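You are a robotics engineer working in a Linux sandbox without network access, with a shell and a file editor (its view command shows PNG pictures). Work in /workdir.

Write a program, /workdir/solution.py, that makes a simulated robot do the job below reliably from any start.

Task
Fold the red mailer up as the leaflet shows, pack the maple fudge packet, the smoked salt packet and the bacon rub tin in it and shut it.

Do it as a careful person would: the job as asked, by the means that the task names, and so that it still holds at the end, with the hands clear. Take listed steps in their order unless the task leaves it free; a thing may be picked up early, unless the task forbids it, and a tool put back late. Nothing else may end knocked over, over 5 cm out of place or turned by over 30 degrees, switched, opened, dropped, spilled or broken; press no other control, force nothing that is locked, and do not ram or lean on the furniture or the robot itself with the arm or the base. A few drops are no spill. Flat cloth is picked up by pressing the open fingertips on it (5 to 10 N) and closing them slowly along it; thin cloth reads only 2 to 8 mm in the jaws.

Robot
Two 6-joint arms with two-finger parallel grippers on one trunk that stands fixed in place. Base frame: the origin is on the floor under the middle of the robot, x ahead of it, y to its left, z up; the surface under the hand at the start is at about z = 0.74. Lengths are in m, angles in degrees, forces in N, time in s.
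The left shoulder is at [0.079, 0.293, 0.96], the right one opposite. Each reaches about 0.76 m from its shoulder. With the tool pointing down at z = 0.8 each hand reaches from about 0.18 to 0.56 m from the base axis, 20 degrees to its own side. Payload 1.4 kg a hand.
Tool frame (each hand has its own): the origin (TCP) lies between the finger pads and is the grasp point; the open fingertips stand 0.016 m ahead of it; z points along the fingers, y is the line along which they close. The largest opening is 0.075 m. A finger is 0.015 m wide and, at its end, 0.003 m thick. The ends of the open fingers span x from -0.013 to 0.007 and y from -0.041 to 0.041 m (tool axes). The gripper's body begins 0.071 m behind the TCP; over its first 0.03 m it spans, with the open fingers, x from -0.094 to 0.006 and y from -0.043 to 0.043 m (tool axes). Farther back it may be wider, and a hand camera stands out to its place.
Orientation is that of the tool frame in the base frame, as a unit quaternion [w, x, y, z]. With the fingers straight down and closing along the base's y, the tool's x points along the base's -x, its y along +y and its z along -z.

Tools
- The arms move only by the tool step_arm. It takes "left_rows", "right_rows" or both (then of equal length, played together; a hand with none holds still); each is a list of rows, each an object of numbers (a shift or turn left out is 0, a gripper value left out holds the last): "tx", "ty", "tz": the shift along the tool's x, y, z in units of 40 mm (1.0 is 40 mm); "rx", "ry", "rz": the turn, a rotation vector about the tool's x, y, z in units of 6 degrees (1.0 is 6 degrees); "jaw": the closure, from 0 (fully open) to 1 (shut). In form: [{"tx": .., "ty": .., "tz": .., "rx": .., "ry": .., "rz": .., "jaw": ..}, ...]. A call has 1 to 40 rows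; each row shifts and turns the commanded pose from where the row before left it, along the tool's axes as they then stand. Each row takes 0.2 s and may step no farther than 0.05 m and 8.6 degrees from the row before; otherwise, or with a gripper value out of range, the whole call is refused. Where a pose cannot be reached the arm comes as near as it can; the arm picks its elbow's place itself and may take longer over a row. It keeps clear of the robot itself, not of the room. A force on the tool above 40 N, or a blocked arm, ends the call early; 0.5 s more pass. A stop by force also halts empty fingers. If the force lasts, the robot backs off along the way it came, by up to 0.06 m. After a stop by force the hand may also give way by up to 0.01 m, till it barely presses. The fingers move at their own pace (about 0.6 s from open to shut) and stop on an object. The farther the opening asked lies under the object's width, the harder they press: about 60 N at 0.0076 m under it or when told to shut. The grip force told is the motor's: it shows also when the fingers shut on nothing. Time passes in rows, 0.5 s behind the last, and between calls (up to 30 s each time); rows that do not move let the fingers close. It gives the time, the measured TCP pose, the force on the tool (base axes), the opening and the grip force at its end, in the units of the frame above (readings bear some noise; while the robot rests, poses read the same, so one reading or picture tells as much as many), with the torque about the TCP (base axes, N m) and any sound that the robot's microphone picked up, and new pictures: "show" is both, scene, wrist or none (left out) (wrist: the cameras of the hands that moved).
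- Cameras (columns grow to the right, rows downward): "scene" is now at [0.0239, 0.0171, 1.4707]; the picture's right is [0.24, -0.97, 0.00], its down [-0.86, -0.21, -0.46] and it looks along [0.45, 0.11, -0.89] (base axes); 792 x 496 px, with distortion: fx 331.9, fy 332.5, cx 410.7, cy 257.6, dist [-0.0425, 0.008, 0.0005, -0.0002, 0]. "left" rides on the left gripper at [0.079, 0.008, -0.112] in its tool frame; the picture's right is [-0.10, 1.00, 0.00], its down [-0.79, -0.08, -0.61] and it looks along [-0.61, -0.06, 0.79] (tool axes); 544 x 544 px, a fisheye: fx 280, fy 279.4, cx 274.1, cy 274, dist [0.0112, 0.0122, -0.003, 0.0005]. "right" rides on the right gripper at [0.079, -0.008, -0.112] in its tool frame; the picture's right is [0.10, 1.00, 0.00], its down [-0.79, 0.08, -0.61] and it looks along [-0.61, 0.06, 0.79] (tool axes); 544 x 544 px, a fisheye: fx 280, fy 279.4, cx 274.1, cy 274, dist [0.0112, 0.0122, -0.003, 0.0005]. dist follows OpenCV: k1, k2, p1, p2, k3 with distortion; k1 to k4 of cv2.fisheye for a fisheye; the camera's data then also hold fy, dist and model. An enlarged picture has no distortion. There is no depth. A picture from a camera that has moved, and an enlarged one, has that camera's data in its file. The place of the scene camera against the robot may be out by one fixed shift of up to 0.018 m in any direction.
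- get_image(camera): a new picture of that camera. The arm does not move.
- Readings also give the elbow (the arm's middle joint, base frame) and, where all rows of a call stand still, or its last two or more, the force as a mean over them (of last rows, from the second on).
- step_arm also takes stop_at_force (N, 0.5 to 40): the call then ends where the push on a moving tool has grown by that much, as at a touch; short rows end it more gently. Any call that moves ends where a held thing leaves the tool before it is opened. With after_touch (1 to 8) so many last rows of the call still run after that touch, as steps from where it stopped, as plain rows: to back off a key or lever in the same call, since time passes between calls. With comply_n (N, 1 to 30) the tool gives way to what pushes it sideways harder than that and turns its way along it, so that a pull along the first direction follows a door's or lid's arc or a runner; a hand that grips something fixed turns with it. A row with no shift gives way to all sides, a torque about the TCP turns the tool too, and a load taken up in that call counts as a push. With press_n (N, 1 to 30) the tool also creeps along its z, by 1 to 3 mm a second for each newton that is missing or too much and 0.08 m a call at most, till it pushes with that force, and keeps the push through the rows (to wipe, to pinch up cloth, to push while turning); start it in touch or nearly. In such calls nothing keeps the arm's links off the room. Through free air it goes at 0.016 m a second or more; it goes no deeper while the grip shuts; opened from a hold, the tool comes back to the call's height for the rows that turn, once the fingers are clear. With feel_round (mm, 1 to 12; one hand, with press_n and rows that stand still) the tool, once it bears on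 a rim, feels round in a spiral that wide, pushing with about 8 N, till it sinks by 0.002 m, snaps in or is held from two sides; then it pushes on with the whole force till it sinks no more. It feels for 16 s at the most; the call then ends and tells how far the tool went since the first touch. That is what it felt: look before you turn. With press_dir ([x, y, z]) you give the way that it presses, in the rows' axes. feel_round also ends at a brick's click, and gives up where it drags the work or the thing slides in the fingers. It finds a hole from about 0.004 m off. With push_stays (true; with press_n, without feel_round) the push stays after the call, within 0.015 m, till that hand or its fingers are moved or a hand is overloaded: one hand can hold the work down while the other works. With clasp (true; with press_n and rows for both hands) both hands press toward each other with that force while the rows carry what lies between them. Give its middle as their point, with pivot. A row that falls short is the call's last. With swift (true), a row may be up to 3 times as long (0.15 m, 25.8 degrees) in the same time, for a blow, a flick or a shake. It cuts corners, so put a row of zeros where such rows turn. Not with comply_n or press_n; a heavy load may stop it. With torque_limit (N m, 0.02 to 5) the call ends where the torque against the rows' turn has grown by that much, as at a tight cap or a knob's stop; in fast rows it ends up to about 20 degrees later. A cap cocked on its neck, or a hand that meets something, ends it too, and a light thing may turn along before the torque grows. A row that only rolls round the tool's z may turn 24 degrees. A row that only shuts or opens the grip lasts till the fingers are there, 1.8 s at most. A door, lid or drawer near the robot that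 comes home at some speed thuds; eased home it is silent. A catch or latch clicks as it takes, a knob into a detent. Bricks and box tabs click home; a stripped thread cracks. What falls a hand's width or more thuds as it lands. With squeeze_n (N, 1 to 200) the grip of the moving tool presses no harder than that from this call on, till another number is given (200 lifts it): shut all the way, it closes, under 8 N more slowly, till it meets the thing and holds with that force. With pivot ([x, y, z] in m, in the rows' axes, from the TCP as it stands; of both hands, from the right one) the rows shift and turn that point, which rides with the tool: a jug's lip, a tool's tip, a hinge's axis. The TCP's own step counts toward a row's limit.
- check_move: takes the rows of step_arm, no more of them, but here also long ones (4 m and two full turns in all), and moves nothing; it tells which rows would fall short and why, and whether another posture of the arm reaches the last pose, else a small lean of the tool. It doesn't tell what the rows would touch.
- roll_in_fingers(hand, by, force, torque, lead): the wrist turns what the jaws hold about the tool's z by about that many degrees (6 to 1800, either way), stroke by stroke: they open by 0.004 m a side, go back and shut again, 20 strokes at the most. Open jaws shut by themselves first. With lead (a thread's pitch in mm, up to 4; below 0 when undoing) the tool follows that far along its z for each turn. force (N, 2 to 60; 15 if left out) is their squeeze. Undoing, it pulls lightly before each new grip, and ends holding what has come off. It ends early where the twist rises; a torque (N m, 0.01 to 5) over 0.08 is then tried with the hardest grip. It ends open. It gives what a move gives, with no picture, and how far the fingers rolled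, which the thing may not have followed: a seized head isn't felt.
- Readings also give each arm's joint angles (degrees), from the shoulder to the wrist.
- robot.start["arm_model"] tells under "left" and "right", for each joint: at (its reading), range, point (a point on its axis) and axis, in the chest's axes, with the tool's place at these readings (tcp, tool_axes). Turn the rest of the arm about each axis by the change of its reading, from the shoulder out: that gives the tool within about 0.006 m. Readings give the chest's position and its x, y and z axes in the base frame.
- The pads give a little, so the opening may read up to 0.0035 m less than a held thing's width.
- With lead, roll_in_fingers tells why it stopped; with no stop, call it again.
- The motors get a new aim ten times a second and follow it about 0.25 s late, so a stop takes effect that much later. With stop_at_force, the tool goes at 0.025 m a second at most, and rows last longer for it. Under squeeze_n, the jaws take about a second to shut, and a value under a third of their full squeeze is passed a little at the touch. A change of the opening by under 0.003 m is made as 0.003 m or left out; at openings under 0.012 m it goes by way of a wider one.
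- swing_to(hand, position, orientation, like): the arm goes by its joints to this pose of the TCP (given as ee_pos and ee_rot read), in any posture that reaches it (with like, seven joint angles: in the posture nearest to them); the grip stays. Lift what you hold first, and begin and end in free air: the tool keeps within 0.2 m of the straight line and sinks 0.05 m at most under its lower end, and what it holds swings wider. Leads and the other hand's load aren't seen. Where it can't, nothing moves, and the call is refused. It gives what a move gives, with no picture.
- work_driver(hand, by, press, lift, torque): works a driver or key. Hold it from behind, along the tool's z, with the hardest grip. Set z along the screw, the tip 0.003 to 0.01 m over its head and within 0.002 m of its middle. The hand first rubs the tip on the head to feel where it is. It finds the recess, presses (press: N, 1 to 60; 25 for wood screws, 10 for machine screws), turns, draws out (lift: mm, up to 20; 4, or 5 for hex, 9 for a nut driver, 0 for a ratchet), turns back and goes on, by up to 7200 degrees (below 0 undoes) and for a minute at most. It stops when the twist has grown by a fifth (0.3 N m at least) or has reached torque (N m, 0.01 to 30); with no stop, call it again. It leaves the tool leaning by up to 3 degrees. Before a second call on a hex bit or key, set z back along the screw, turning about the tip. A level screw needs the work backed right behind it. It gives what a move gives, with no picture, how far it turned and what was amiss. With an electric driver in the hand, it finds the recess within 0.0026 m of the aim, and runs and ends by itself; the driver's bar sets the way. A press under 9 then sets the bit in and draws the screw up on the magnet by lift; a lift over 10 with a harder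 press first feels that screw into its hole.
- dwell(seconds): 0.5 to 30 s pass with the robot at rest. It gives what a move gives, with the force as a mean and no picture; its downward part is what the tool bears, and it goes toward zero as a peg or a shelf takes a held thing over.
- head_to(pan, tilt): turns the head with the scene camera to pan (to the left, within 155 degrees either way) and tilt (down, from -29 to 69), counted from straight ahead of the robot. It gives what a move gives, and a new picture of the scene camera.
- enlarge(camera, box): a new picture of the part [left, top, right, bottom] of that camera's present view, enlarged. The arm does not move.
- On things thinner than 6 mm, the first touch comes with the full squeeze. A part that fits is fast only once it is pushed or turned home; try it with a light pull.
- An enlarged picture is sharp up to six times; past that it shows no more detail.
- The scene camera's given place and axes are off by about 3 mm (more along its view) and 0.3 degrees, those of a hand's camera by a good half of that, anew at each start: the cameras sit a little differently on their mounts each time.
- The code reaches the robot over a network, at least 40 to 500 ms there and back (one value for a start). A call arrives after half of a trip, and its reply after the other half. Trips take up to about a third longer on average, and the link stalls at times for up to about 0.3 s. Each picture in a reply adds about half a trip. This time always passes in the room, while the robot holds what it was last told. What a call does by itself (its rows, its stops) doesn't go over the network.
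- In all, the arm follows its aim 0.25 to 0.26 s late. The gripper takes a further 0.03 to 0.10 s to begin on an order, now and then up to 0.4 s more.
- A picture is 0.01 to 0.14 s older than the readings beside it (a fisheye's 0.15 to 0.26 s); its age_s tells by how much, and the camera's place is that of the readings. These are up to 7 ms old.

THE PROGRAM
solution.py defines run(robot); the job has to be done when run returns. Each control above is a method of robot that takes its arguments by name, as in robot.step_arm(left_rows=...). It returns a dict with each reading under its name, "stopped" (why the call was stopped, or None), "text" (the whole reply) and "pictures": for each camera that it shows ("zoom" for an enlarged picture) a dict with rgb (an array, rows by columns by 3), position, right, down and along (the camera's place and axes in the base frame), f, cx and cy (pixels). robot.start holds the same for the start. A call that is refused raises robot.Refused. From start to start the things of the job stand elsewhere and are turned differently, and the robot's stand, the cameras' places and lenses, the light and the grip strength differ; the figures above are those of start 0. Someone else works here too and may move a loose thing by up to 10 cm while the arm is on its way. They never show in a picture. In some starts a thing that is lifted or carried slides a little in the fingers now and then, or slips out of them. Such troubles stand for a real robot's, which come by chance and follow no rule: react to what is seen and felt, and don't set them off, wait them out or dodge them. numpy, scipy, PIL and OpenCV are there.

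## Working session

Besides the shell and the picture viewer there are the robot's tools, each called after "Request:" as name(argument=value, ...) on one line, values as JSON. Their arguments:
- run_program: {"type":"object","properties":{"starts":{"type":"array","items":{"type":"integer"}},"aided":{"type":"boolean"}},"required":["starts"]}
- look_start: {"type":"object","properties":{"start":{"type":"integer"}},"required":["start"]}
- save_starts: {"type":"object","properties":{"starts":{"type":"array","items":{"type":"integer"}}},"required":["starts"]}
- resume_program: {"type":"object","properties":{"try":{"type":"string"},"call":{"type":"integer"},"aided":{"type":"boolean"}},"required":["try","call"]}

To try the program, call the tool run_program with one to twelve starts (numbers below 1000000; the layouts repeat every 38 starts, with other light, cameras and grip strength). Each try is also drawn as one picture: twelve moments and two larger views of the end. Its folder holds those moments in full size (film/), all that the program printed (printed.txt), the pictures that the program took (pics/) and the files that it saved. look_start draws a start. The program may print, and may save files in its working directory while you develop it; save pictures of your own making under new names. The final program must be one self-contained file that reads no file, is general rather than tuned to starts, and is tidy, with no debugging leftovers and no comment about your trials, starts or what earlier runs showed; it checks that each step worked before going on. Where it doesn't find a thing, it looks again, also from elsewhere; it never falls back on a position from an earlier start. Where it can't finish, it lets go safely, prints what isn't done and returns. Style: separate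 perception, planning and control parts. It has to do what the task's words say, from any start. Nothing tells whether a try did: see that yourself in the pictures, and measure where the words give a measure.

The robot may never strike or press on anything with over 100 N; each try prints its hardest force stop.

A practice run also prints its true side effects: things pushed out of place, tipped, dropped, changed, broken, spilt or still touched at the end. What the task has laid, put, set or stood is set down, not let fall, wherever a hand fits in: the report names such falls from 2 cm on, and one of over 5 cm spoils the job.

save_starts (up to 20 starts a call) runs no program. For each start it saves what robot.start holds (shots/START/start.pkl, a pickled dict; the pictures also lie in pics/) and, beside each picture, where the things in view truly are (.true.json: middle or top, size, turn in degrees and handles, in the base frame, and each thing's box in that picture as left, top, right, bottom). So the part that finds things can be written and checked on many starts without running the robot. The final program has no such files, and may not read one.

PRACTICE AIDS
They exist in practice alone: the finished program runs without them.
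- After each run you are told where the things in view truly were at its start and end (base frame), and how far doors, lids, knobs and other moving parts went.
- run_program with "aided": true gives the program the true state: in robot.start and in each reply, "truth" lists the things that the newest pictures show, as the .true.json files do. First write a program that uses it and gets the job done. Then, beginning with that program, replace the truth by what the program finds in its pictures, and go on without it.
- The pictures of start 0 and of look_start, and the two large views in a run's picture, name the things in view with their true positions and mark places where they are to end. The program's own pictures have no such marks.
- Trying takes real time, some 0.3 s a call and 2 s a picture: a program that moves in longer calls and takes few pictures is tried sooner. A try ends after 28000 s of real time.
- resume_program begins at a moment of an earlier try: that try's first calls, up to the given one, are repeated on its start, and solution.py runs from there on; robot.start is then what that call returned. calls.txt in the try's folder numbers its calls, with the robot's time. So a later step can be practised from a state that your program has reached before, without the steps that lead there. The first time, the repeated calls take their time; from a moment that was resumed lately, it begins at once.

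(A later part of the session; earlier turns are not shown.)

```bash
cd /workdir; ls; wc -l dev/src/*.py dev/*.py
```

```text
__pycache__
dev
pics
runs
shots
solution.py
start0
view
   132 dev/src/00_head.py
   139 dev/src/10_model.py
   194 dev/src/20_control.py
   283 dev/src/30_vision.py
   106 dev/src/35_sight.py
    84 dev/src/40_paths.py
   151 dev/src/50_job.py
    30 dev/base.py
    99 dev/ctl0.py
     5 dev/d1.py
    21 dev/d2.py
    76 dev/devtail.py
    26 dev/e1.py
    13 dev/e2.py
    21 dev/e3.py
    39 dev/fit0.py
    12 dev/g1.py
    13 dev/geo.py
    61 dev/geom.py
    43 dev/k1.py
    25 dev/k2.py
    14 dev/k3.py
    22 dev/k4.py
    51 dev/lib0.py
    29 dev/opt.py
    15 dev/rect.py
    12 dev/sheet.py
    19 dev/stages.py
     8 dev/summ.py
    11 dev/t1.py
     5 dev/t2.py
    12 dev/top.py
    54 dev/v1.py
    27 dev/v2.py
    29 dev/x1.py
    48 dev/x2.py
    34 dev/x3.py
  1963 total
```

```bash
cd /workdir/dev; cat src/00_head.py src/10_model.py src/20_control.py
```

```text
"""Folds the red mailer, packs the two packets and the tin in it and shuts it.

Lengths are in millimetres, angles in degrees and forces in newtons. The world frame is the
robot's base frame, lifted to the table top. The mailer's frame lies under the middle of its
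bottom, with x to the right, y toward the lid and z up. A hand's frame is the tool frame, moved
to the ends of the fingers.
"""
import cv2
import numpy as np
from scipy.spatial.transform import Rotation

HANDS = ("left", "right")
TABLE_HEIGHT = 740.0
X, Y, Z = np.eye(3)


class Failure(Exception):
    """A step of the job could not be done."""


# ==========================================================================================
# Geometry
# ==========================================================================================

def vec(*values):
    return np.array(values, float)


def norm(v):
    return float(np.linalg.norm(v))


def unit(v):
    return np.asarray(v, float) / norm(v)


def sin(degrees):
    return np.sin(np.radians(degrees))


def cos(degrees):
    return np.cos(np.radians(degrees))


def tan(degrees):
    return np.tan(np.radians(degrees))


def wrap(degrees):
    return (degrees + 180.0) % 360.0 - 180.0


def bearing(v):
    return float(np.degrees(np.arctan2(v[1], v[0])))


def cross(a, b):
    return a[..., [1, 2, 0]] * b[..., [2, 0, 1]] - a[..., [2, 0, 1]] * b[..., [1, 2, 0]]


def skew(v):
    return np.array([[0.0, -v[2], v[1]], [v[2], 0.0, -v[0]], [-v[1], v[0], 0.0]])


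def rot_exp(w):
    """Rotation matrix of a rotation vector in radians."""
    angle = float(np.sqrt(w[0] * w[0] + w[1] * w[1] + w[2] * w[2]))
    if angle < 1e-12:
        return np.eye(3)
    k = skew(np.asarray(w) / angle)
    return np.eye(3) + np.sin(angle) * k + (1 - np.cos(angle)) * (k @ k)


def rot_log(R):
    """Rotation vector in radians of a rotation matrix."""
    v = np.array([R[2, 1] - R[1, 2], R[0, 2] - R[2, 0], R[1, 0] - R[0, 1]]) / 2
    sine, cosine = norm(v), (np.trace(R) - 1) / 2
    if cosine < -0.99:
        return Rotation.from_matrix(R).as_rotvec()
    return v if sine < 1e-9 else v * np.arctan2(sine, cosine) / sine


def turn(axis, degrees):
    return rot_exp(unit(axis) * np.radians(degrees))


def world_point(metres):
    """A point given in the robot's base frame, in the world frame."""
    return np.asarray(metres, float) * 1000 - TABLE_HEIGHT * Z


class Pose:
    """A rigid frame: origin p and axes R."""

    def __init__(self, p=(0, 0, 0), R=None):
        self.p = np.asarray(p, float)
        self.R = np.eye(3) if R is None else R

    @staticmethod
    def flat(x, y, yaw):
        return Pose((x, y, 0), turn(Z, yaw))

    @staticmethod
    def hinged(point, axis, degrees):
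        """The motion that turns about an axis through a point."""
        R = turn(axis, degrees)
        return Pose(point - R @ point, R)

    @property
    def yaw(self):
        return bearing(self.R[:, 0])

    def __matmul__(self, other):
        return Pose(self.p + self.R @ other.p, self.R @ other.R)

    def __call__(self, points):
        return np.asarray(points, float) @ self.R.T + self.p

    def inverse(self):
        return Pose(-self.R.T @ self.p, self.R.T)

    def shifted(self, shift):
        return Pose(self.p + shift, self.R)

    def nudged(self, twist):
        """Shifted by twist[:3] and turned about its own origin by twist[3:] (radians)."""
        return Pose(self.p + twist[:3], rot_exp(twist[3:]) @ self.R)

    def twist_to(self, other):
        return np.r_[other.p - self.p, rot_log(other.R @ self.R.T)]


# ==========================================================================================
# Models of the mailer and of the robot
# ==========================================================================================

CARD = 2.6
CREASE_TORQUE = 1.8  # N mm for each mm of a crease that is being bent
LEFT, RIGHT = -1, 1
SIDE_NAME = {LEFT: "left", RIGHT: "right"}


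class Panel:
    """A stiff part of the blank: its outline as it lies flat, and the crease that carries it."""

    def __init__(self, parent, hinge, outward, outline):
        self.parent = parent
        self.hinge = vec(*hinge, CARD / 2)
        self.outward = vec(*outward, 0)
        self.axis = cross(self.outward, Z)
        outline = np.array(outline, float)
        if np.sum(outline[:, 0] * np.roll(outline[:, 1], -1) - outline[:, 1] * np.roll(outline[:, 0], -1)) < 0:
            outline = outline[::-1]
        self.outline = np.c_[outline, np.full(len(outline), CARD / 2)]
        self.torque = CREASE_TORQUE * np.ptp(self.outline @ self.axis)


def mailer_panels():
    """The panels of the blank, each after the one that it hangs on."""
    def across(half):
        return half + [(-x, y) for x, y in half[::-1] if x]

    def along(half):
        return half + [(x, -y) for x, y in half[::-1]]

    panels = {
        "bottom": Panel(None, (0, 0), (1, 0), across([(98.3, -56.5), (98.3, 56.5)])),
        "front wall": Panel("bottom", (0, -56.5), (0, -1), across(
            [(0, -108.5), (6, -110.5), (9.5, -115), (10, -119), (95.3, -119), (95.3, -56.5)])),
        "back wall": Panel("bottom", (0, 56.5), (0, 1), across([(95.3, 56.5), (95.3, 119.6)])),
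        "lid": Panel("back wall", (0, 119.6), (0, 1), across([(87.6, 119.6), (87.6, 229.3)])),
        "tuck flap": Panel("lid", (0, 229.3), (0, 1), across(
            [(82.7, 229.3), (82.7, 263), (81, 271.5), (76.3, 278.7), (69, 283.5), (60.7, 285.2)])),
    }
    ear = [(95, 59.5), (143.5, 59.5), (147.5, 63.5), (147.5, 101.7), (122.5, 115.3), (95, 117.3)]
    wing = [(87.3, 121.5), (97, 123), (106, 127.5), (115, 134), (124, 143.5), (141.3, 168),
            (141.3, 203), (87.3, 222)]
    right_half = {
        "front ear": ("front wall", (95, -88), [(x, -y) for x, y in ear]),
        "back ear": ("back wall", (95, 88), ear),
        "outer wall": ("bottom", (98.3, 0), along([(98.3, 58), (161.4, 58)])),
        "wall top": ("outer wall", (161.4, 0), along([(161.4, 54), (168.1, 54)])),
        "inner wall": ("wall top", (168.1, 0), along([(168.1, 53.7), (230.4, 50.8)])),
        "lid wing": ("lid", (87.3, 175), wing),
    }
    for side, prefix in SIDE_NAME.items():
        for name, (parent, hinge, outline) in right_half.items():
            parent = f"{prefix} {parent}" if parent in right_half else parent
            panels[f"{prefix} {name}"] = Panel(parent, (side * hinge[0], hinge[1]), (side, 0),
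                                               [(side * x, y) for x, y in outline])
    return panels


PANELS = mailer_panels()
CREASES = [name for name in PANELS if name != "bottom"]


def part(side, name):
    return f"{SIDE_NAME[side]} {name}"


def fold(angles):
    """For each panel, the motion that takes it from the flat blank to its folded place."""
    motions = {"bottom": Pose()}
    for name in CREASES:
        panel, angle = PANELS[name], angles.get(name, 0.0)
        motions[name] = motions[panel.parent]
        if angle:
            motions[name] = motions[name] @ Pose.hinged(panel.hinge, panel.axis, angle)
    return motions


class Chain:
    """Kinematics of one arm as its motors read it. Joint angles are in radians."""

    JOINTS = [0, 1, 3, 4, 5, 6]
    FINGER_END = 16.0

    def __init__(self, model, chest):
        self.q0 = np.radians(model["at"])[self.JOINTS]
        self.limits = np.radians(model["range"])[self.JOINTS]
        self.points = chest(np.array(model["point"])[self.JOINTS] * 1000)
        self.axes = np.array([chest.R @ unit(model["axis"][i]) for i in self.JOINTS])
        axes = Rotation.from_matrix(np.array(model["tool_axes"]).T).as_matrix()
        self.hand = chest @ Pose(np.array(model["tcp"]) * 1000, axes) @ Pose(self.FINGER_END * Z)
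        self._k = np.array([skew(axis) for axis in self.axes])
        self._kk = self._k @ self._k

    def links(self, q):
        """The hand's pose, and a point on each joint's axis with the axis itself."""
        d = (q - self.q0)[:, None, None]
        turns = np.eye(3) + np.sin(d) * self._k + (1 - np.cos(d)) * self._kk
        R, t = np.eye(3), np.zeros(3)
        axes, points = np.empty((6, 3)), np.empty((6, 3))
        for i in range(6):
            axes[i], points[i] = R @ self.axes[i], R @ self.points[i] + t
            R = R @ turns[i]
            t = points[i] - R @ self.points[i]
        return Pose(t, R) @ self.hand, points, axes

    def forward(self, q):
        """The hand's pose and its Jacobian."""
        hand, points, axes = self.links(q)
        return hand, np.vstack([cross(axes, hand.p - points).T, axes.T])

    def inverse(self, goal, q, forward=None, margin=0.0):
        """The joint angles that come nearest to the goal from the guess q, and the miss."""
        forward = forward or self.forward
        weight = vec(1, 1, 1, 100, 100, 100)
        low, high = self.limits[:, 0] + margin, self.limits[:, 1] - margin
        q = np.clip(q, low, high)
        for _ in range(40):
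            hand, J = forward(q)
            error, J = hand.twist_to(goal) * weight, J * weight[:, None]
            slope = J.T @ error
            J = J * ~((q <= low) & (slope < 0) | (q >= high) & (slope > 0))
            step = np.linalg.solve(J.T @ J + (10 + 2 * norm(error)) * np.eye(6), J.T @ error)
            size = np.abs(step).max()
            if size < 2e-5:
                break
            q = np.clip(q + step * min(1.0, 0.4 / size), low, high)
        return q, norm(error)

    def guess(self, goal):
        """An elbow-up posture from which the inverse kinematics find the goal."""
        azimuth = np.radians(bearing(goal.p - self.points[0]))
        if self.axes[0][2] < 0:
            azimuth = -azimuth
        return np.r_[azimuth, np.radians([40, 85, 55, 90, 0])]


# ==========================================================================================
# Control
# ==========================================================================================

OPEN = 75.0


class Blocked(Failure):
    """The robot ended a motion early."""


class Way:
    """A point of a hand's path: its pose, the force that it is to exert there and its opening."""

    def __init__(self, pose, force=(0, 0, 0), width=None):
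        self.pose, self.force, self.width = pose, np.asarray(force, float), width


class Arm:
    """One arm. It turns paths into rows that allow for its soft and sticky joints."""

    STIFFNESS = vec(80, 80, 80, 10, 10, 10) * 1000
    DEAD_BAND = np.radians([0.35, 1.5, 0.95, 0.8, 0.8, 0.8])
    LIMIT_MARGIN, MOST_BEND = np.radians(2.0), np.radians(13.5)
    FINGER_SPHERES = [(0, 1.5, -6, 8), (-4, 3, -17, 12), (-11, 4, -33, 18), (-6, 8, -55, 17), (-34, 8, -58, 22),
                      (-12, 10, -76, 21), (-42, 10, -78, 21), (-72, 10, -80, 21)]
    GRIPPER_SPHERES = [(x, y, -102, 27) for x in (-16, -44, -72) for y in (-22, 22)] + [
        (-44, 0, -135, 36), (-44, 0, -170, 36), (15, 0, -138, 15), (38, 0, -138, 15), (60, 0, -138, 15),
        (89, 0, -140, 24)]

    def __init__(self, name, start):
        self.name = name
        chest = Pose(world_point(start["chest position"]), np.array(start["chest axes"]).T)
        self.chain = Chain(start["arm_model"][name], chest)
        self.joint_offsets, self.stand = np.zeros(6), Pose()
        self.bands = np.array([self.DEAD_BAND, self.DEAD_BAND])
        self.read(start)
        self.restart()
        self.width_sent = self.width

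    def read(self, reply):
        w, x, y, z = reply[f"{self.name}_ee_rot"]
        tool = Pose(world_point(reply[f"{self.name}_ee_pos"]), Rotation.from_quat([x, y, z, w]).as_matrix())
        self.reading = tool @ Pose(Chain.FINGER_END * Z)
        joints = np.radians(reply[f"{self.name}_joint angles"])[Chain.JOINTS]
        self.q = self.chain.inverse(self.reading, joints)[0]
        self.width = reply[f"{self.name}_width"] * 1000
        self.sensed_force = np.array(reply[f"{self.name}_contact_force"], float)

    def restart(self):
        """Take the pose that is read as the one that is commanded."""
        self.aim, self.aim_q, self.goal_q = self.reading, self.q, self.q
        self.heading, self.force = np.zeros(6), np.zeros(3)

    def fell_short(self):
        """The robot has changed the command: reckon it from where the joints have got to."""
        self.goal_q, self.force = self.q, np.zeros(3)
        self.aim_q = self.q + self.heading * self.DEAD_BAND
        self.aim = self.chain.forward(self.aim_q)[0]

    def forward(self, q):
        """The hand's true pose at these joint readings, and its Jacobian."""
        hand, J = self.chain.forward(q + self.joint_offsets)
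        return self.stand @ hand, J

    @property
    def pose(self):
        return self.forward(self.q)[0]

    @property
    def goal(self):
        return self.forward(self.goal_q)[0]

    def solve(self, pose, q=None):
        """Joint readings for a true pose, and by how much they miss it."""
        return self.chain.inverse(pose, self.chain.guess(pose) if q is None else q, self.forward, self.LIMIT_MARGIN)

    def spheres(self, q=None, width=None):
        """Centres and radii of spheres that cover the arm and its gripper."""
        hand, points, _ = self.chain.links((self.q if q is None else q) + self.joint_offsets)
        half = (self.width if width is None else width) / 2
        gripper = [(x, side * (half + y), z, r) for side in (-1, 1) for x, y, z, r in self.FINGER_SPHERES]
        gripper = np.array(gripper + self.GRIPPER_SPHERES)
        centres, radii = [hand(gripper[:, :3])], [gripper[:, 3]]
        for joint, count, radius in ((1, 6, 50), (2, 7, 44), (3, 2, 40), (4, 2, 38)):
            centres.append(np.linspace(points[joint], points[joint + 1], count))
            radii.append(np.full(count, radius))
        return self.stand(np.vstack(centres)), np.concatenate(radii)

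    def rows_along(self, ways, step, swing):
        """Rows for straight lines from way to way, at most `step` mm and `swing` degrees each."""
        rows, pose, force, width = [], self.goal, self.force, self.width_sent
        for way in ways:
            twist, end_width = pose.twist_to(way.pose), width if way.width is None else way.width
            count = int(max(norm(twist[:3]) / step, np.degrees(norm(twist[3:])) / swing,
                            norm(way.force - force) / 5, abs(end_width - width) / 25) + 0.99) or 1
            for share in np.arange(1, count + 1) / count:
                q = self.solve(pose.nudged(twist * share), self.goal_q)[0]
                rows += self._rows_to(q, force + (way.force - force) * share)
                self._set_width(rows[-1], width + (end_width - width) * share, share == 1)
            pose, force, width = way.pose, way.force, end_width
        return rows

    def rows_by_joints(self, ways, step, swing):
        """Rows for a journey through free air, on which the joints turn evenly."""
        rows = []
        for way in ways:
            first, last = self.goal_q, self.solve(way.pose)[0]
            shift = norm(way.pose.p - self.goal.p)
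            count = int(max(shift / step, np.degrees(np.abs(last - first).max()) / swing)) + 1
            begin = len(rows)
            for share in np.arange(1, count + 1) / count:
                rows += self._rows_to(first + (last - first) * share, way.force)
            if way.width is not None:
                self._set_width(rows[begin], way.width, True)
        return rows

    def _set_width(self, row, width, exact):
        if abs(width - self.width_sent) > (0.01 if exact else 3.5):
            self.width_sent = width
            row["jaw"] = float(np.clip(1 - width / OPEN, 0, 1))

    def _rows_to(self, q, force):
        """Aim beyond q by the joints' dead bands and by what the force bends them."""
        self.heading = np.clip(self.heading + (q - self.goal_q) / np.radians(0.15), -1, 1)
        self.goal_q, self.force = q, force
        bend = self.chain.forward(q)[1][:3].T @ force / self.STIFFNESS
        bend *= min(1.0, self.MOST_BEND / (np.abs(bend).max() + 1e-9))
        aim_q = q + bend + self.heading * np.where(self.heading > 0, *self.bands)
        self.aim_q = np.clip(aim_q, *self.chain.limits.T)
        aim = self.chain.forward(self.aim_q)[0]
        to_tool = Pose(-Chain.FINGER_END * Z)
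        change = (self.aim @ to_tool).inverse() @ aim @ to_tool
        self.aim = aim
        spin = rot_log(change.R)
        count = int(max(norm(change.p) / 49, np.degrees(norm(spin)) / 8.5)) + 1
        rows = []
        for i in range(count):
            shift = rot_exp(spin * i / count).T @ change.p
            values = np.r_[shift / 40, np.degrees(spin) / 6] / count
            rows.append(dict(zip(("tx", "ty", "tz", "rx", "ry", "rz"), values.tolist())))
        return rows

    def learn_dead_bands(self):
        """At rest in free air, each joint trails its aim by its dead band."""
        trail = (self.aim_q - self.q) * self.heading
        for i in np.flatnonzero(np.abs(self.heading) == 1):
            band = self.bands[int(self.heading[i] < 0)]
            band[i] += 0.6 * (np.clip(trail[i], 0.2 * self.DEAD_BAND[i], 2 * self.DEAD_BAND[i]) - band[i])


class Body:
    """The robot: moves the two arms together and keeps their readings."""

    def __init__(self, robot):
        self.robot = robot
        self.arms = {name: Arm(name, robot.start) for name in HANDS}
        self.heard = ""

    def move(self, paths, step=12.0, swing=5.0, rest=1):
        """Lead each hand in straight lines along its ways, then rest for some rows."""
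        self._play({hand: self.arms[hand].rows_along(ways, step, swing) for hand, ways in paths.items()}, rest)

    def travel(self, paths, step=35.0, swing=7.0, rest=2):
        """Take each hand through free air to its ways."""
        self._play({hand: self.arms[hand].rows_by_joints(ways, step, swing) for hand, ways in paths.items()}, rest)
        if rest >= 2:
            for hand in paths:
                self.arms[hand].learn_dead_bands()

    def wait(self, seconds):
        self._note(self.robot.dwell(seconds=seconds))

    def _play(self, rows, rest):
        count = max(map(len, rows.values())) + rest
        rows = {hand: own + [{}] * (count - len(own)) for hand, own in rows.items()}
        for first in range(0, count, 40):
            reply = self.robot.step_arm(**{f"{hand}_rows": own[first:first + 40] for hand, own in rows.items()})
            self._note(reply)
            if reply["stopped"]:
                for hand in rows:
                    self.arms[hand].restart()
                raise Blocked(reply["stopped"])
            for hand in rows:
                if f"{hand} hand out of reach" in reply["text"]:
                    self.arms[hand].fell_short()
                    raise Blocked(f"the {hand} hand fell short")

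    def _note(self, reply):
        self.heard += reply["text"]
        for arm in self.arms.values():
            arm.read(reply)
```

```bash
cd /workdir/dev; cat src/30_vision.py src/35_sight.py
```

```text
# ==========================================================================================
# Perception: pictures, and the fit of the mailer's model to them
# ==========================================================================================

RED = 0.23


class Picture:
    """One picture with its lens, and the camera's place as the robot gives it."""

    def __init__(self, camera, data):
        self.camera, self.data = camera, data
        self.given = Pose(world_point(data["position"]), np.stack([data["right"], data["down"], data["along"]], 1))
        self.pose = self.given
        self.focal = vec(data["f"], data.get("fy", data["f"]))
        self.centre = vec(data["cx"], data["cy"])
        self.rgb = cv2.GaussianBlur(data["rgb"].astype(np.float32), (0, 0), 0.8)
        self.size = vec(*self.rgb.shape[1::-1])
        total = self.rgb.sum(2)
        self.redness = (self.rgb[..., 0] - self.rgb[..., 1]) / (total + 15)
        self.shade = np.log(total + 15)

    def project(self, points):
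        local = (points - self.pose.p) @ self.pose.R
        radius, depth = np.hypot(local[..., 0], local[..., 1]) + 1e-9, local[..., 2]
        k = self.data.get("dist", np.zeros(4))
        if self.data.get("model") == "fisheye":
            angle = np.arctan2(radius, depth)
            scale = angle * np.polyval([k[3], k[2], k[1], k[0], 1], angle ** 2) / radius
        else:
            depth = np.maximum(depth, 1.0)
            scale = np.polyval([k[1], k[0], 1], np.minimum(radius / depth, 2) ** 2) / depth
        return local[..., :2] * scale[..., None] * self.focal + self.centre

    def contains(self, pixels, margin=3):
        inside = ((pixels > margin) & (pixels < self.size - 1 - margin)).all(-1)
        if self.data.get("model") == "fisheye":
            inside &= np.linalg.norm(pixels - self.centre, axis=-1) < 1.07 * self.focal[0]
        return inside

    @staticmethod
    def sample(image, pixels):
        pixels = pixels.astype(np.float32)
        return cv2.remap(image, pixels[..., 0], pixels[..., 1], cv2.INTER_LINEAR, borderMode=cv2.BORDER_REPLICATE)


def inside_outline(points, outline):
    """Which of the points lie inside the polygon, going by x and y."""
    a, b = outline, np.roll(outline, -1, 0)
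    x, y = points[:, None, 0], points[:, None, 1]
    crossing = a[:, 0] + (y - a[:, 1]) * (b[:, 0] - a[:, 0]) / (b[:, 1] - a[:, 1] + 1e-9)
    return (((a[:, 1] > y) != (b[:, 1] > y)) & (x < crossing)).sum(1) % 2 == 1


def first_hits(eye, rays, places):
    """How far each ray goes till it meets a panel, and that panel's normal."""
    distance, normal = np.full(len(rays), np.inf), np.zeros_like(rays)
    for name, place in places.items():
        outline = PANELS[name].outline
        origin, local = place.inverse()(eye), rays @ place.R
        reach = (CARD / 2 - origin[2]) / (local[:, 2] + 1e-12)
        points = origin + local * reach[:, None]
        near = (points[:, :2] > outline[:, :2].min(0)) & (points[:, :2] < outline[:, :2].max(0))
        hit = np.flatnonzero(near.all(1) & (reach > 0) & (reach < distance))
        hit = hit[inside_outline(points[hit], outline)]
        distance[hit], normal[hit] = reach[hit], place.R[:, 2]
    return distance, normal


def hidden_by(spheres, eye, points):
    """Which of the points the eye cannot see for the spheres."""
    centres, radii = spheres
    distance = np.linalg.norm(points - eye, axis=1)
    along = (points - eye) / distance[:, None] @ (centres - eye).T
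    off = np.sum((centres - eye) ** 2, 1) - along ** 2
    around_eye = np.linalg.norm(centres - eye, axis=1) < radii + 20
    return ((off < radii ** 2) & (along > 0) & (along < distance[:, None]) & ~around_eye).any(1)


def outline_samples(outline, spacing=4.0):
    """Points along a polygon's sides, clear of its corners, and the outward normals there."""
    points, normals = [], []
    for a, b in zip(outline, np.roll(outline, -1, 0)):
        count = int(norm(b - a) / spacing) - 1
        if count > 0:
            points += list(np.linspace(a, b, count + 2)[1:-1])
            normals += [unit(cross(b - a, Z))] * count
    return np.array(points), np.array(normals)


EDGE_SAMPLES = {name: outline_samples(panel.outline) for name, panel in PANELS.items()}


class Edges:
    """The points on the panels' edges that a picture should show."""

    def __init__(self, picture, places, spheres, names=PANELS):
        eye = picture.pose.p
        points = np.vstack([places[name](EDGE_SAMPLES[name][0]) for name in names])
        outward = np.vstack([EDGE_SAMPLES[name][1] @ places[name].R.T for name in names])
        counts = [len(EDGE_SAMPLES[name][0]) for name in names]
        normal = np.repeat([places[name].R[:, 2] for name in names], counts, 0)
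        panel = np.repeat(list(names), counts)

        distance = np.linalg.norm(points - eye, axis=1)
        rays = (points - eye) / distance[:, None]
        away = cross(rays, cross(outward, normal))
        facing = np.linalg.norm(away, axis=1)
        away *= (np.sign(np.sum(away * outward, 1)) / (facing + 1e-9))[:, None]
        rim = normal * np.sign(np.sum(normal * away, 1))[:, None] * CARD / 2
        beside = points + rim + 2.5 * away - eye
        behind, behind_normal = first_hits(eye, beside / np.linalg.norm(beside, axis=1)[:, None], places)
        on_red = np.isfinite(behind)
        same_face = (np.abs(np.sum(behind_normal * normal, 1)) > 0.8) & (behind < distance + 14)
        seen = (first_hits(eye, rays, places)[0] > distance - 5) & (behind > distance - 12) & ~same_face
        points = points + rim * ~on_red[:, None]
        seen &= (facing > 0.3) & picture.contains(picture.project(points), 6) & ~hidden_by(spheres, eye, points)

        self.points, self.on_red, self.panel = points[seen], on_red[seen], panel[seen]
        self.pixels = picture.project(self.points)
        slopes = np.stack([picture.project(self.points + 0.05 * axis) - self.pixels for axis in (X, Y, Z)], 2) / 0.05
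        along = np.einsum("nij,nj->ni", slopes, cross(outward, normal)[seen])
        across = along[:, ::-1] * [1, -1] / (np.linalg.norm(along, axis=1)[:, None] + 1e-12)
        self.across = across * np.sign(np.einsum("ni,nij,nj->n", across, slopes, away[seen]))[:, None]
        self.gradient = np.einsum("ni,nij->nj", self.across, slopes)
        self.scale = np.linalg.norm(self.gradient, axis=1)

    def responses(self, picture, reach):
        """How well an edge of the expected kind shows at offsets across each point's edge."""
        offsets = np.arange(-reach - 3, reach + 3.1, 0.5)
        pixels = self.pixels[:, None] + offsets[:, None] * self.across[:, None]
        redness, shade = picture.sample(picture.redness, pixels), picture.sample(picture.shade, pixels)
        inner, outer = redness[:, :-12] > RED, redness[:, 12:] > RED
        rim = (redness[:, 4:-8] - redness[:, 8:-4]) * (inner & ~outer) / 0.15
        step = np.abs(shade[:, 4:-8] - shade[:, 8:-4]) * (inner & outer) / 0.15
        response = np.where(self.on_red[:, None], step, rim) * picture.contains(pixels[:, 6:-6])
        return offsets[6:-6], response

    def find(self, picture, reach):
        """For each point the offset of the best edge within its reach, and whether there is one."""
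        offsets, response = self.responses(picture, int(reach.max()) + 1)
        peak = np.zeros_like(response, bool)
        peak[:, 1:-1] = (response[:, 1:-1] >= response[:, :-2]) & (response[:, 1:-1] > response[:, 2:])
        nearness = np.exp(-0.5 * (offsets / reach[:, None]) ** 2) * (np.abs(offsets) <= reach[:, None])
        score = np.sqrt(np.clip(response, 0, 2)) * nearness * (peak & (response > 0.35))
        rows, best = np.arange(len(score)), np.clip(score.argmax(1), 1, len(offsets) - 2)
        before, at, after = (response[rows, best + i] for i in (-1, 0, 1))
        fraction = np.clip(0.5 * (before - after) / np.minimum(before - 2 * at + after, -1e-6), -1, 1)
        return offsets[best] + 0.5 * fraction, score.max(1) > 0


class Tracker:
    """One estimate of the mailer's place and creases and of the errors of cameras and arms.

    The state holds, in millimetres and radians: the mailer's x, y and yaw; its crease angles;
    the scene camera's error; for each arm the offsets of its joints, of its stand and of its
    camera; and the play in the joints of the arm that took the newest picture.
    """

    PLACE, SCENE, PLAY = slice(0, 3), slice(19, 25), slice(61, 67)
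    CREASE = {name: 3 + i for i, name in enumerate(CREASES)}
    JOINTS = {"left": slice(25, 31), "right": slice(43, 49)}
    STAND = {"left": slice(31, 37), "right": slice(49, 55)}
    MOUNT = {"left": slice(37, 43), "right": slice(55, 61)}
    PLAY_SPREAD = np.radians(0.12)
    STAND_PIVOT = vec(400, 0, 0)
    ENOUGH = 0.55

    def __init__(self, arms):
        self.arms = arms
        arm = np.r_[[np.radians(1.8)] * 6, [1.5] * 3, [0.004] * 3, [1.2] * 3, [0.003] * 3]
        spread = np.r_[100, 100, 1, [0.01] * len(CREASES), [9] * 3, [0.006] * 3, arm, arm, [self.PLAY_SPREAD] * 6]
        self.state, self.cover = np.zeros(len(spread)), np.diag(spread ** 2)

    @property
    def place(self):
        x, y, yaw = self.state[self.PLACE]
        return Pose.flat(x, y, np.degrees(yaw))

    @property
    def angles(self):
        return {name: float(np.degrees(self.state[i])) for name, i in self.CREASE.items()}

    def spread(self, crease):
        return float(np.degrees(np.sqrt(self.cover[self.CREASE[crease], self.CREASE[crease]])))

    def panel_places(self, angles=None):
        place = self.place
        return {name: place @ motion for name, motion in fold(angles or self.angles).items()}

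    def spheres(self):
        centres, radii = zip(*(arm.spheres() for arm in self.arms.values()))
        return np.vstack(centres), np.concatenate(radii)

    def _forget(self, index, value, spread):
        self.cover[index, :] = self.cover[:, index] = 0
        self.state[index], self.cover[index, index] = value, spread ** 2

    def expect_place(self, place, shift, swing):
        for i, (value, spread) in enumerate(zip((*place.p[:2], np.radians(place.yaw)),
                                                (shift, shift, np.radians(swing)))):
            self._forget(i, value, spread)

    def expect_angle(self, crease, angle, spread):
        self._forget(self.CREASE[crease], np.radians(angle), np.radians(spread))

    def loosen(self, shift=2.0, swing=1.0, bend=1.0):
        """Allow for small motions since the last picture."""
        self.cover[:19, :19] += np.diag(np.r_[shift, shift, np.radians(swing), [np.radians(bend)] * 16] ** 2)

    def place_camera(self, picture):
        """Set the picture's camera, and the arms, to where the estimate has them."""
        for hand, arm in self.arms.items():
            arm.joint_offsets = self.state[self.JOINTS[hand]].copy()
            arm.stand = Pose(self.STAND_PIVOT).nudged(self.state[self.STAND[hand]]) @ Pose(-self.STAND_PIVOT)
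        if picture.camera == "scene":
            picture.pose = picture.given.nudged(self.state[self.SCENE])
        else:
            arm = self.arms[picture.camera]
            mount = arm.reading.inverse() @ picture.given @ Pose().nudged(self.state[self.MOUNT[arm.name]])
            picture.pose = arm.forward(arm.q + self.state[self.PLAY])[0] @ mount

    def _jacobian(self, picture, edges, places):
        """How each edge point's offset in the picture changes with the state."""
        g, points = edges.gradient, edges.points
        H = np.zeros((len(points), len(self.state)))

        def about(pivot):
            return cross(points - pivot, g)

        H[:, :2], H[:, 2] = g[:, :2], about(self.place.p)[:, 2]
        carried = {name: edges.panel == name for name in PANELS}
        for name in CREASES[::-1]:
            panel, place = PANELS[name], places[name]
            H[:, self.CREASE[name]] = about(place(panel.hinge)) @ (place.R @ panel.axis) * carried[name]
            carried[panel.parent] = carried[panel.parent] | carried[name]
        if picture.camera == "scene":
            H[:, self.SCENE] = -np.c_[g, about(picture.pose.p)]
            return H
        hand, arm = picture.camera, self.arms[picture.camera]
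        _, pivots, axes = arm.chain.links(arm.q + arm.joint_offsets)
        H[:, self.JOINTS[hand]] = H[:, self.PLAY] = -np.stack([about(p) @ a for p, a in zip(pivots, axes)], 1)
        H[:, self.STAND[hand]] = -np.c_[g, about(self.STAND_PIVOT)]
        H[:, self.MOUNT[hand]] = -np.c_[g @ picture.pose.R, about(picture.pose.p) @ picture.pose.R]
        return H

    def fit(self, picture):
        """Fit the estimate to a picture. Gives the share of the expected edges that it shows.

        The estimate stays as it was where too few of them are found.
        """
        for index in range(self.PLAY.start, self.PLAY.stop):
            self._forget(index, 0.0, self.PLAY_SPREAD)
        prior, information = self.state.copy(), np.linalg.inv(self.cover)
        spheres, share = self.spheres(), 0.0
        for trust in (2.5, 1.6, 1.0, 0.5, 0.25, 0.1, 0.0):
            self.place_camera(picture)
            places = self.panel_places()
            edges = Edges(picture, places, spheres)
            if len(edges.points) < 40:
                share = 0.0
                break
            H = self._jacobian(picture, edges, places)
            noise = np.hypot(0.5, np.where(edges.on_red, 1.2, 0.4) * edges.scale)
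            reach = np.clip(trust * np.sqrt(np.sum(H @ self.cover * H, 1)) + 2.5 * noise, 2, 50)
            offsets, found = edges.find(picture, reach)
            step = np.zeros(len(prior))
            for width in (1.0, 0.7, 0.5, 0.35, 0.3):
                misfit = (offsets - H @ step) / np.maximum(width * reach, noise)
                weight = found / (1 + misfit ** 2) ** 2 / (3 * noise) ** 2
                posterior = information + (H.T * weight) @ H
                step = np.linalg.solve(posterior, H.T @ (weight * offsets) + information @ (prior - self.state))
            self.state = self.state + step
            share = float(np.mean((found & (np.abs(offsets - H @ step) < 2 * noise))[~edges.on_red]))
        if share > self.ENOUGH:
            self.cover = np.linalg.inv(posterior)
        else:
            self.state = prior
        self.state[self.PLAY] = 0
        self.place_camera(picture)
        return share


class TopView:
    """A grid on the table's plane; its rows run along x and its columns along y."""

    CELL = 4.0
    ORIGIN = vec(-100, -800)
    SHAPE = (290, 400)

    @classmethod
    def points(cls, height=0.0):
        rows, columns = np.indices(cls.SHAPE)
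        return np.dstack([cls.ORIGIN[0] + cls.CELL * rows, cls.ORIGIN[1] + cls.CELL * columns,
                          np.full(cls.SHAPE, height)])

    @classmethod
    def mask(cls, polygons):
        mask = np.zeros(cls.SHAPE, np.uint8)
        for polygon in polygons:
            corners = (polygon[:, :2] - cls.ORIGIN) / cls.CELL
            cv2.fillPoly(mask, [np.round(corners[:, ::-1] * 16).astype(np.int32)], 1, shift=4)
        return mask

    @classmethod
    def seen(cls, picture, spheres, height=0.0):
        """Which cells the picture shows, clear of the arms."""
        points = cls.points(height)
        hidden = hidden_by(spheres, picture.pose.p, points[::2, ::2].reshape(-1, 3))
        hidden = hidden.reshape(cls.SHAPE[0] // 2, -1).repeat(2, 0).repeat(2, 1)
        return picture.contains(picture.project(points)) & ~hidden


def disc(radius):
    return cv2.getStructuringElement(cv2.MORPH_ELLIPSE, (2 * radius + 1, 2 * radius + 1))


def match_mailer(picture, spheres, angles, around, swings):
    """Where the mailer's outline, turned by one of the swings, best fits the red in a picture."""
    eye = picture.pose.p
    red = picture.sample(picture.redness, picture.project(TopView.points())) > RED
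    evidence = (np.where(red, 1, -1) * TopView.seen(picture, spheres)).astype(np.float32)
    outlines = [motion(PANELS[name].outline) for name, motion in fold(angles).items()]
    best = (-1.0, around)
    for swing in swings:
        place = Pose.flat(*around.p[:2], around.yaw + swing)
        corners = [place(outline) for outline in outlines]
        inside = TopView.mask([eye + (c - eye) * (eye[2] / (eye[2] - c[:, 2:])) for c in corners])
        inside = cv2.morphologyEx(inside, cv2.MORPH_CLOSE, disc(1))
        fringe = cv2.dilate(inside, disc(5))
        left, top, width, height = cv2.boundingRect(fringe)
        template = (2.0 * inside - fringe)[top:top + height, left:left + width].astype(np.float32)
        scores = cv2.matchTemplate(evidence, template, cv2.TM_CCORR) / fringe.sum()
        _, score, _, (column, row) = cv2.minMaxLoc(scores)
        if score > best[0]:
            best = (score, place.shifted(TopView.CELL * vec(row - top, column - left, 0)))
    return best


class Sight:
    """Takes the pictures and keeps the estimate of the mailer up to date."""

    def __init__(self, robot, arms):
        self.robot, self.tracker = robot, Tracker(arms)
        self.overview = None

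    def picture(self, camera):
        picture = Picture(camera, self.robot.get_image(camera=camera)["pictures"][camera])
        self.tracker.place_camera(picture)
        if camera == "scene":
            self.overview = picture
        return picture

    def close_up(self, points, margin=10):
        """An enlarged picture of the scene around these points."""
        self.tracker.place_camera(self.overview)
        pixels, size = self.overview.project(points), self.overview.size
        low, high = pixels.min(0) - margin, pixels.max(0) + margin
        half = size / 2 * np.clip(((high - low) / size).max(), 1 / 6, 1)
        middle = np.clip((low + high) / 2, half, size - half)
        box = [int(v) for v in (*(middle - half), *(middle + half))]
        picture = Picture("scene", self.robot.enlarge(camera="scene", box=box)["pictures"]["zoom"])
        self.tracker.place_camera(picture)
        return picture

    def mailer_picture(self):
        places = self.tracker.panel_places()
        return self.close_up(np.vstack([place(PANELS[name].outline) for name, place in places.items()]))

    def find_mailer(self):
        """Search the whole table for the mailer as it is folded now."""
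        picture, tracker = self.picture("scene"), self.tracker
        spheres, place = tracker.spheres(), Pose.flat(400, 0, 0)
        for swings in (np.arange(0, 360, 6), np.arange(-6, 7, 2), np.arange(-2, 3)):
            score, place = match_mailer(picture, spheres, tracker.angles, place, swings)
        if score < 0.3:
            return False
        tracker.expect_place(place, 10, 3)
        return tracker.fit(picture) > Tracker.ENOUGH and tracker.fit(self.mailer_picture()) > Tracker.ENOUGH

    def look(self, camera, shift=2.0, swing=1.0):
        """Refine the estimate with one picture; search anew if the mailer is not where it was."""
        self.tracker.loosen(shift, swing)
        picture = self.mailer_picture() if camera == "scene" else self.picture(camera)
        if self.tracker.fit(picture) > Tracker.ENOUGH:
            return True
        return self.find_mailer() and (camera == "scene" or self.tracker.fit(picture) > Tracker.ENOUGH)
```

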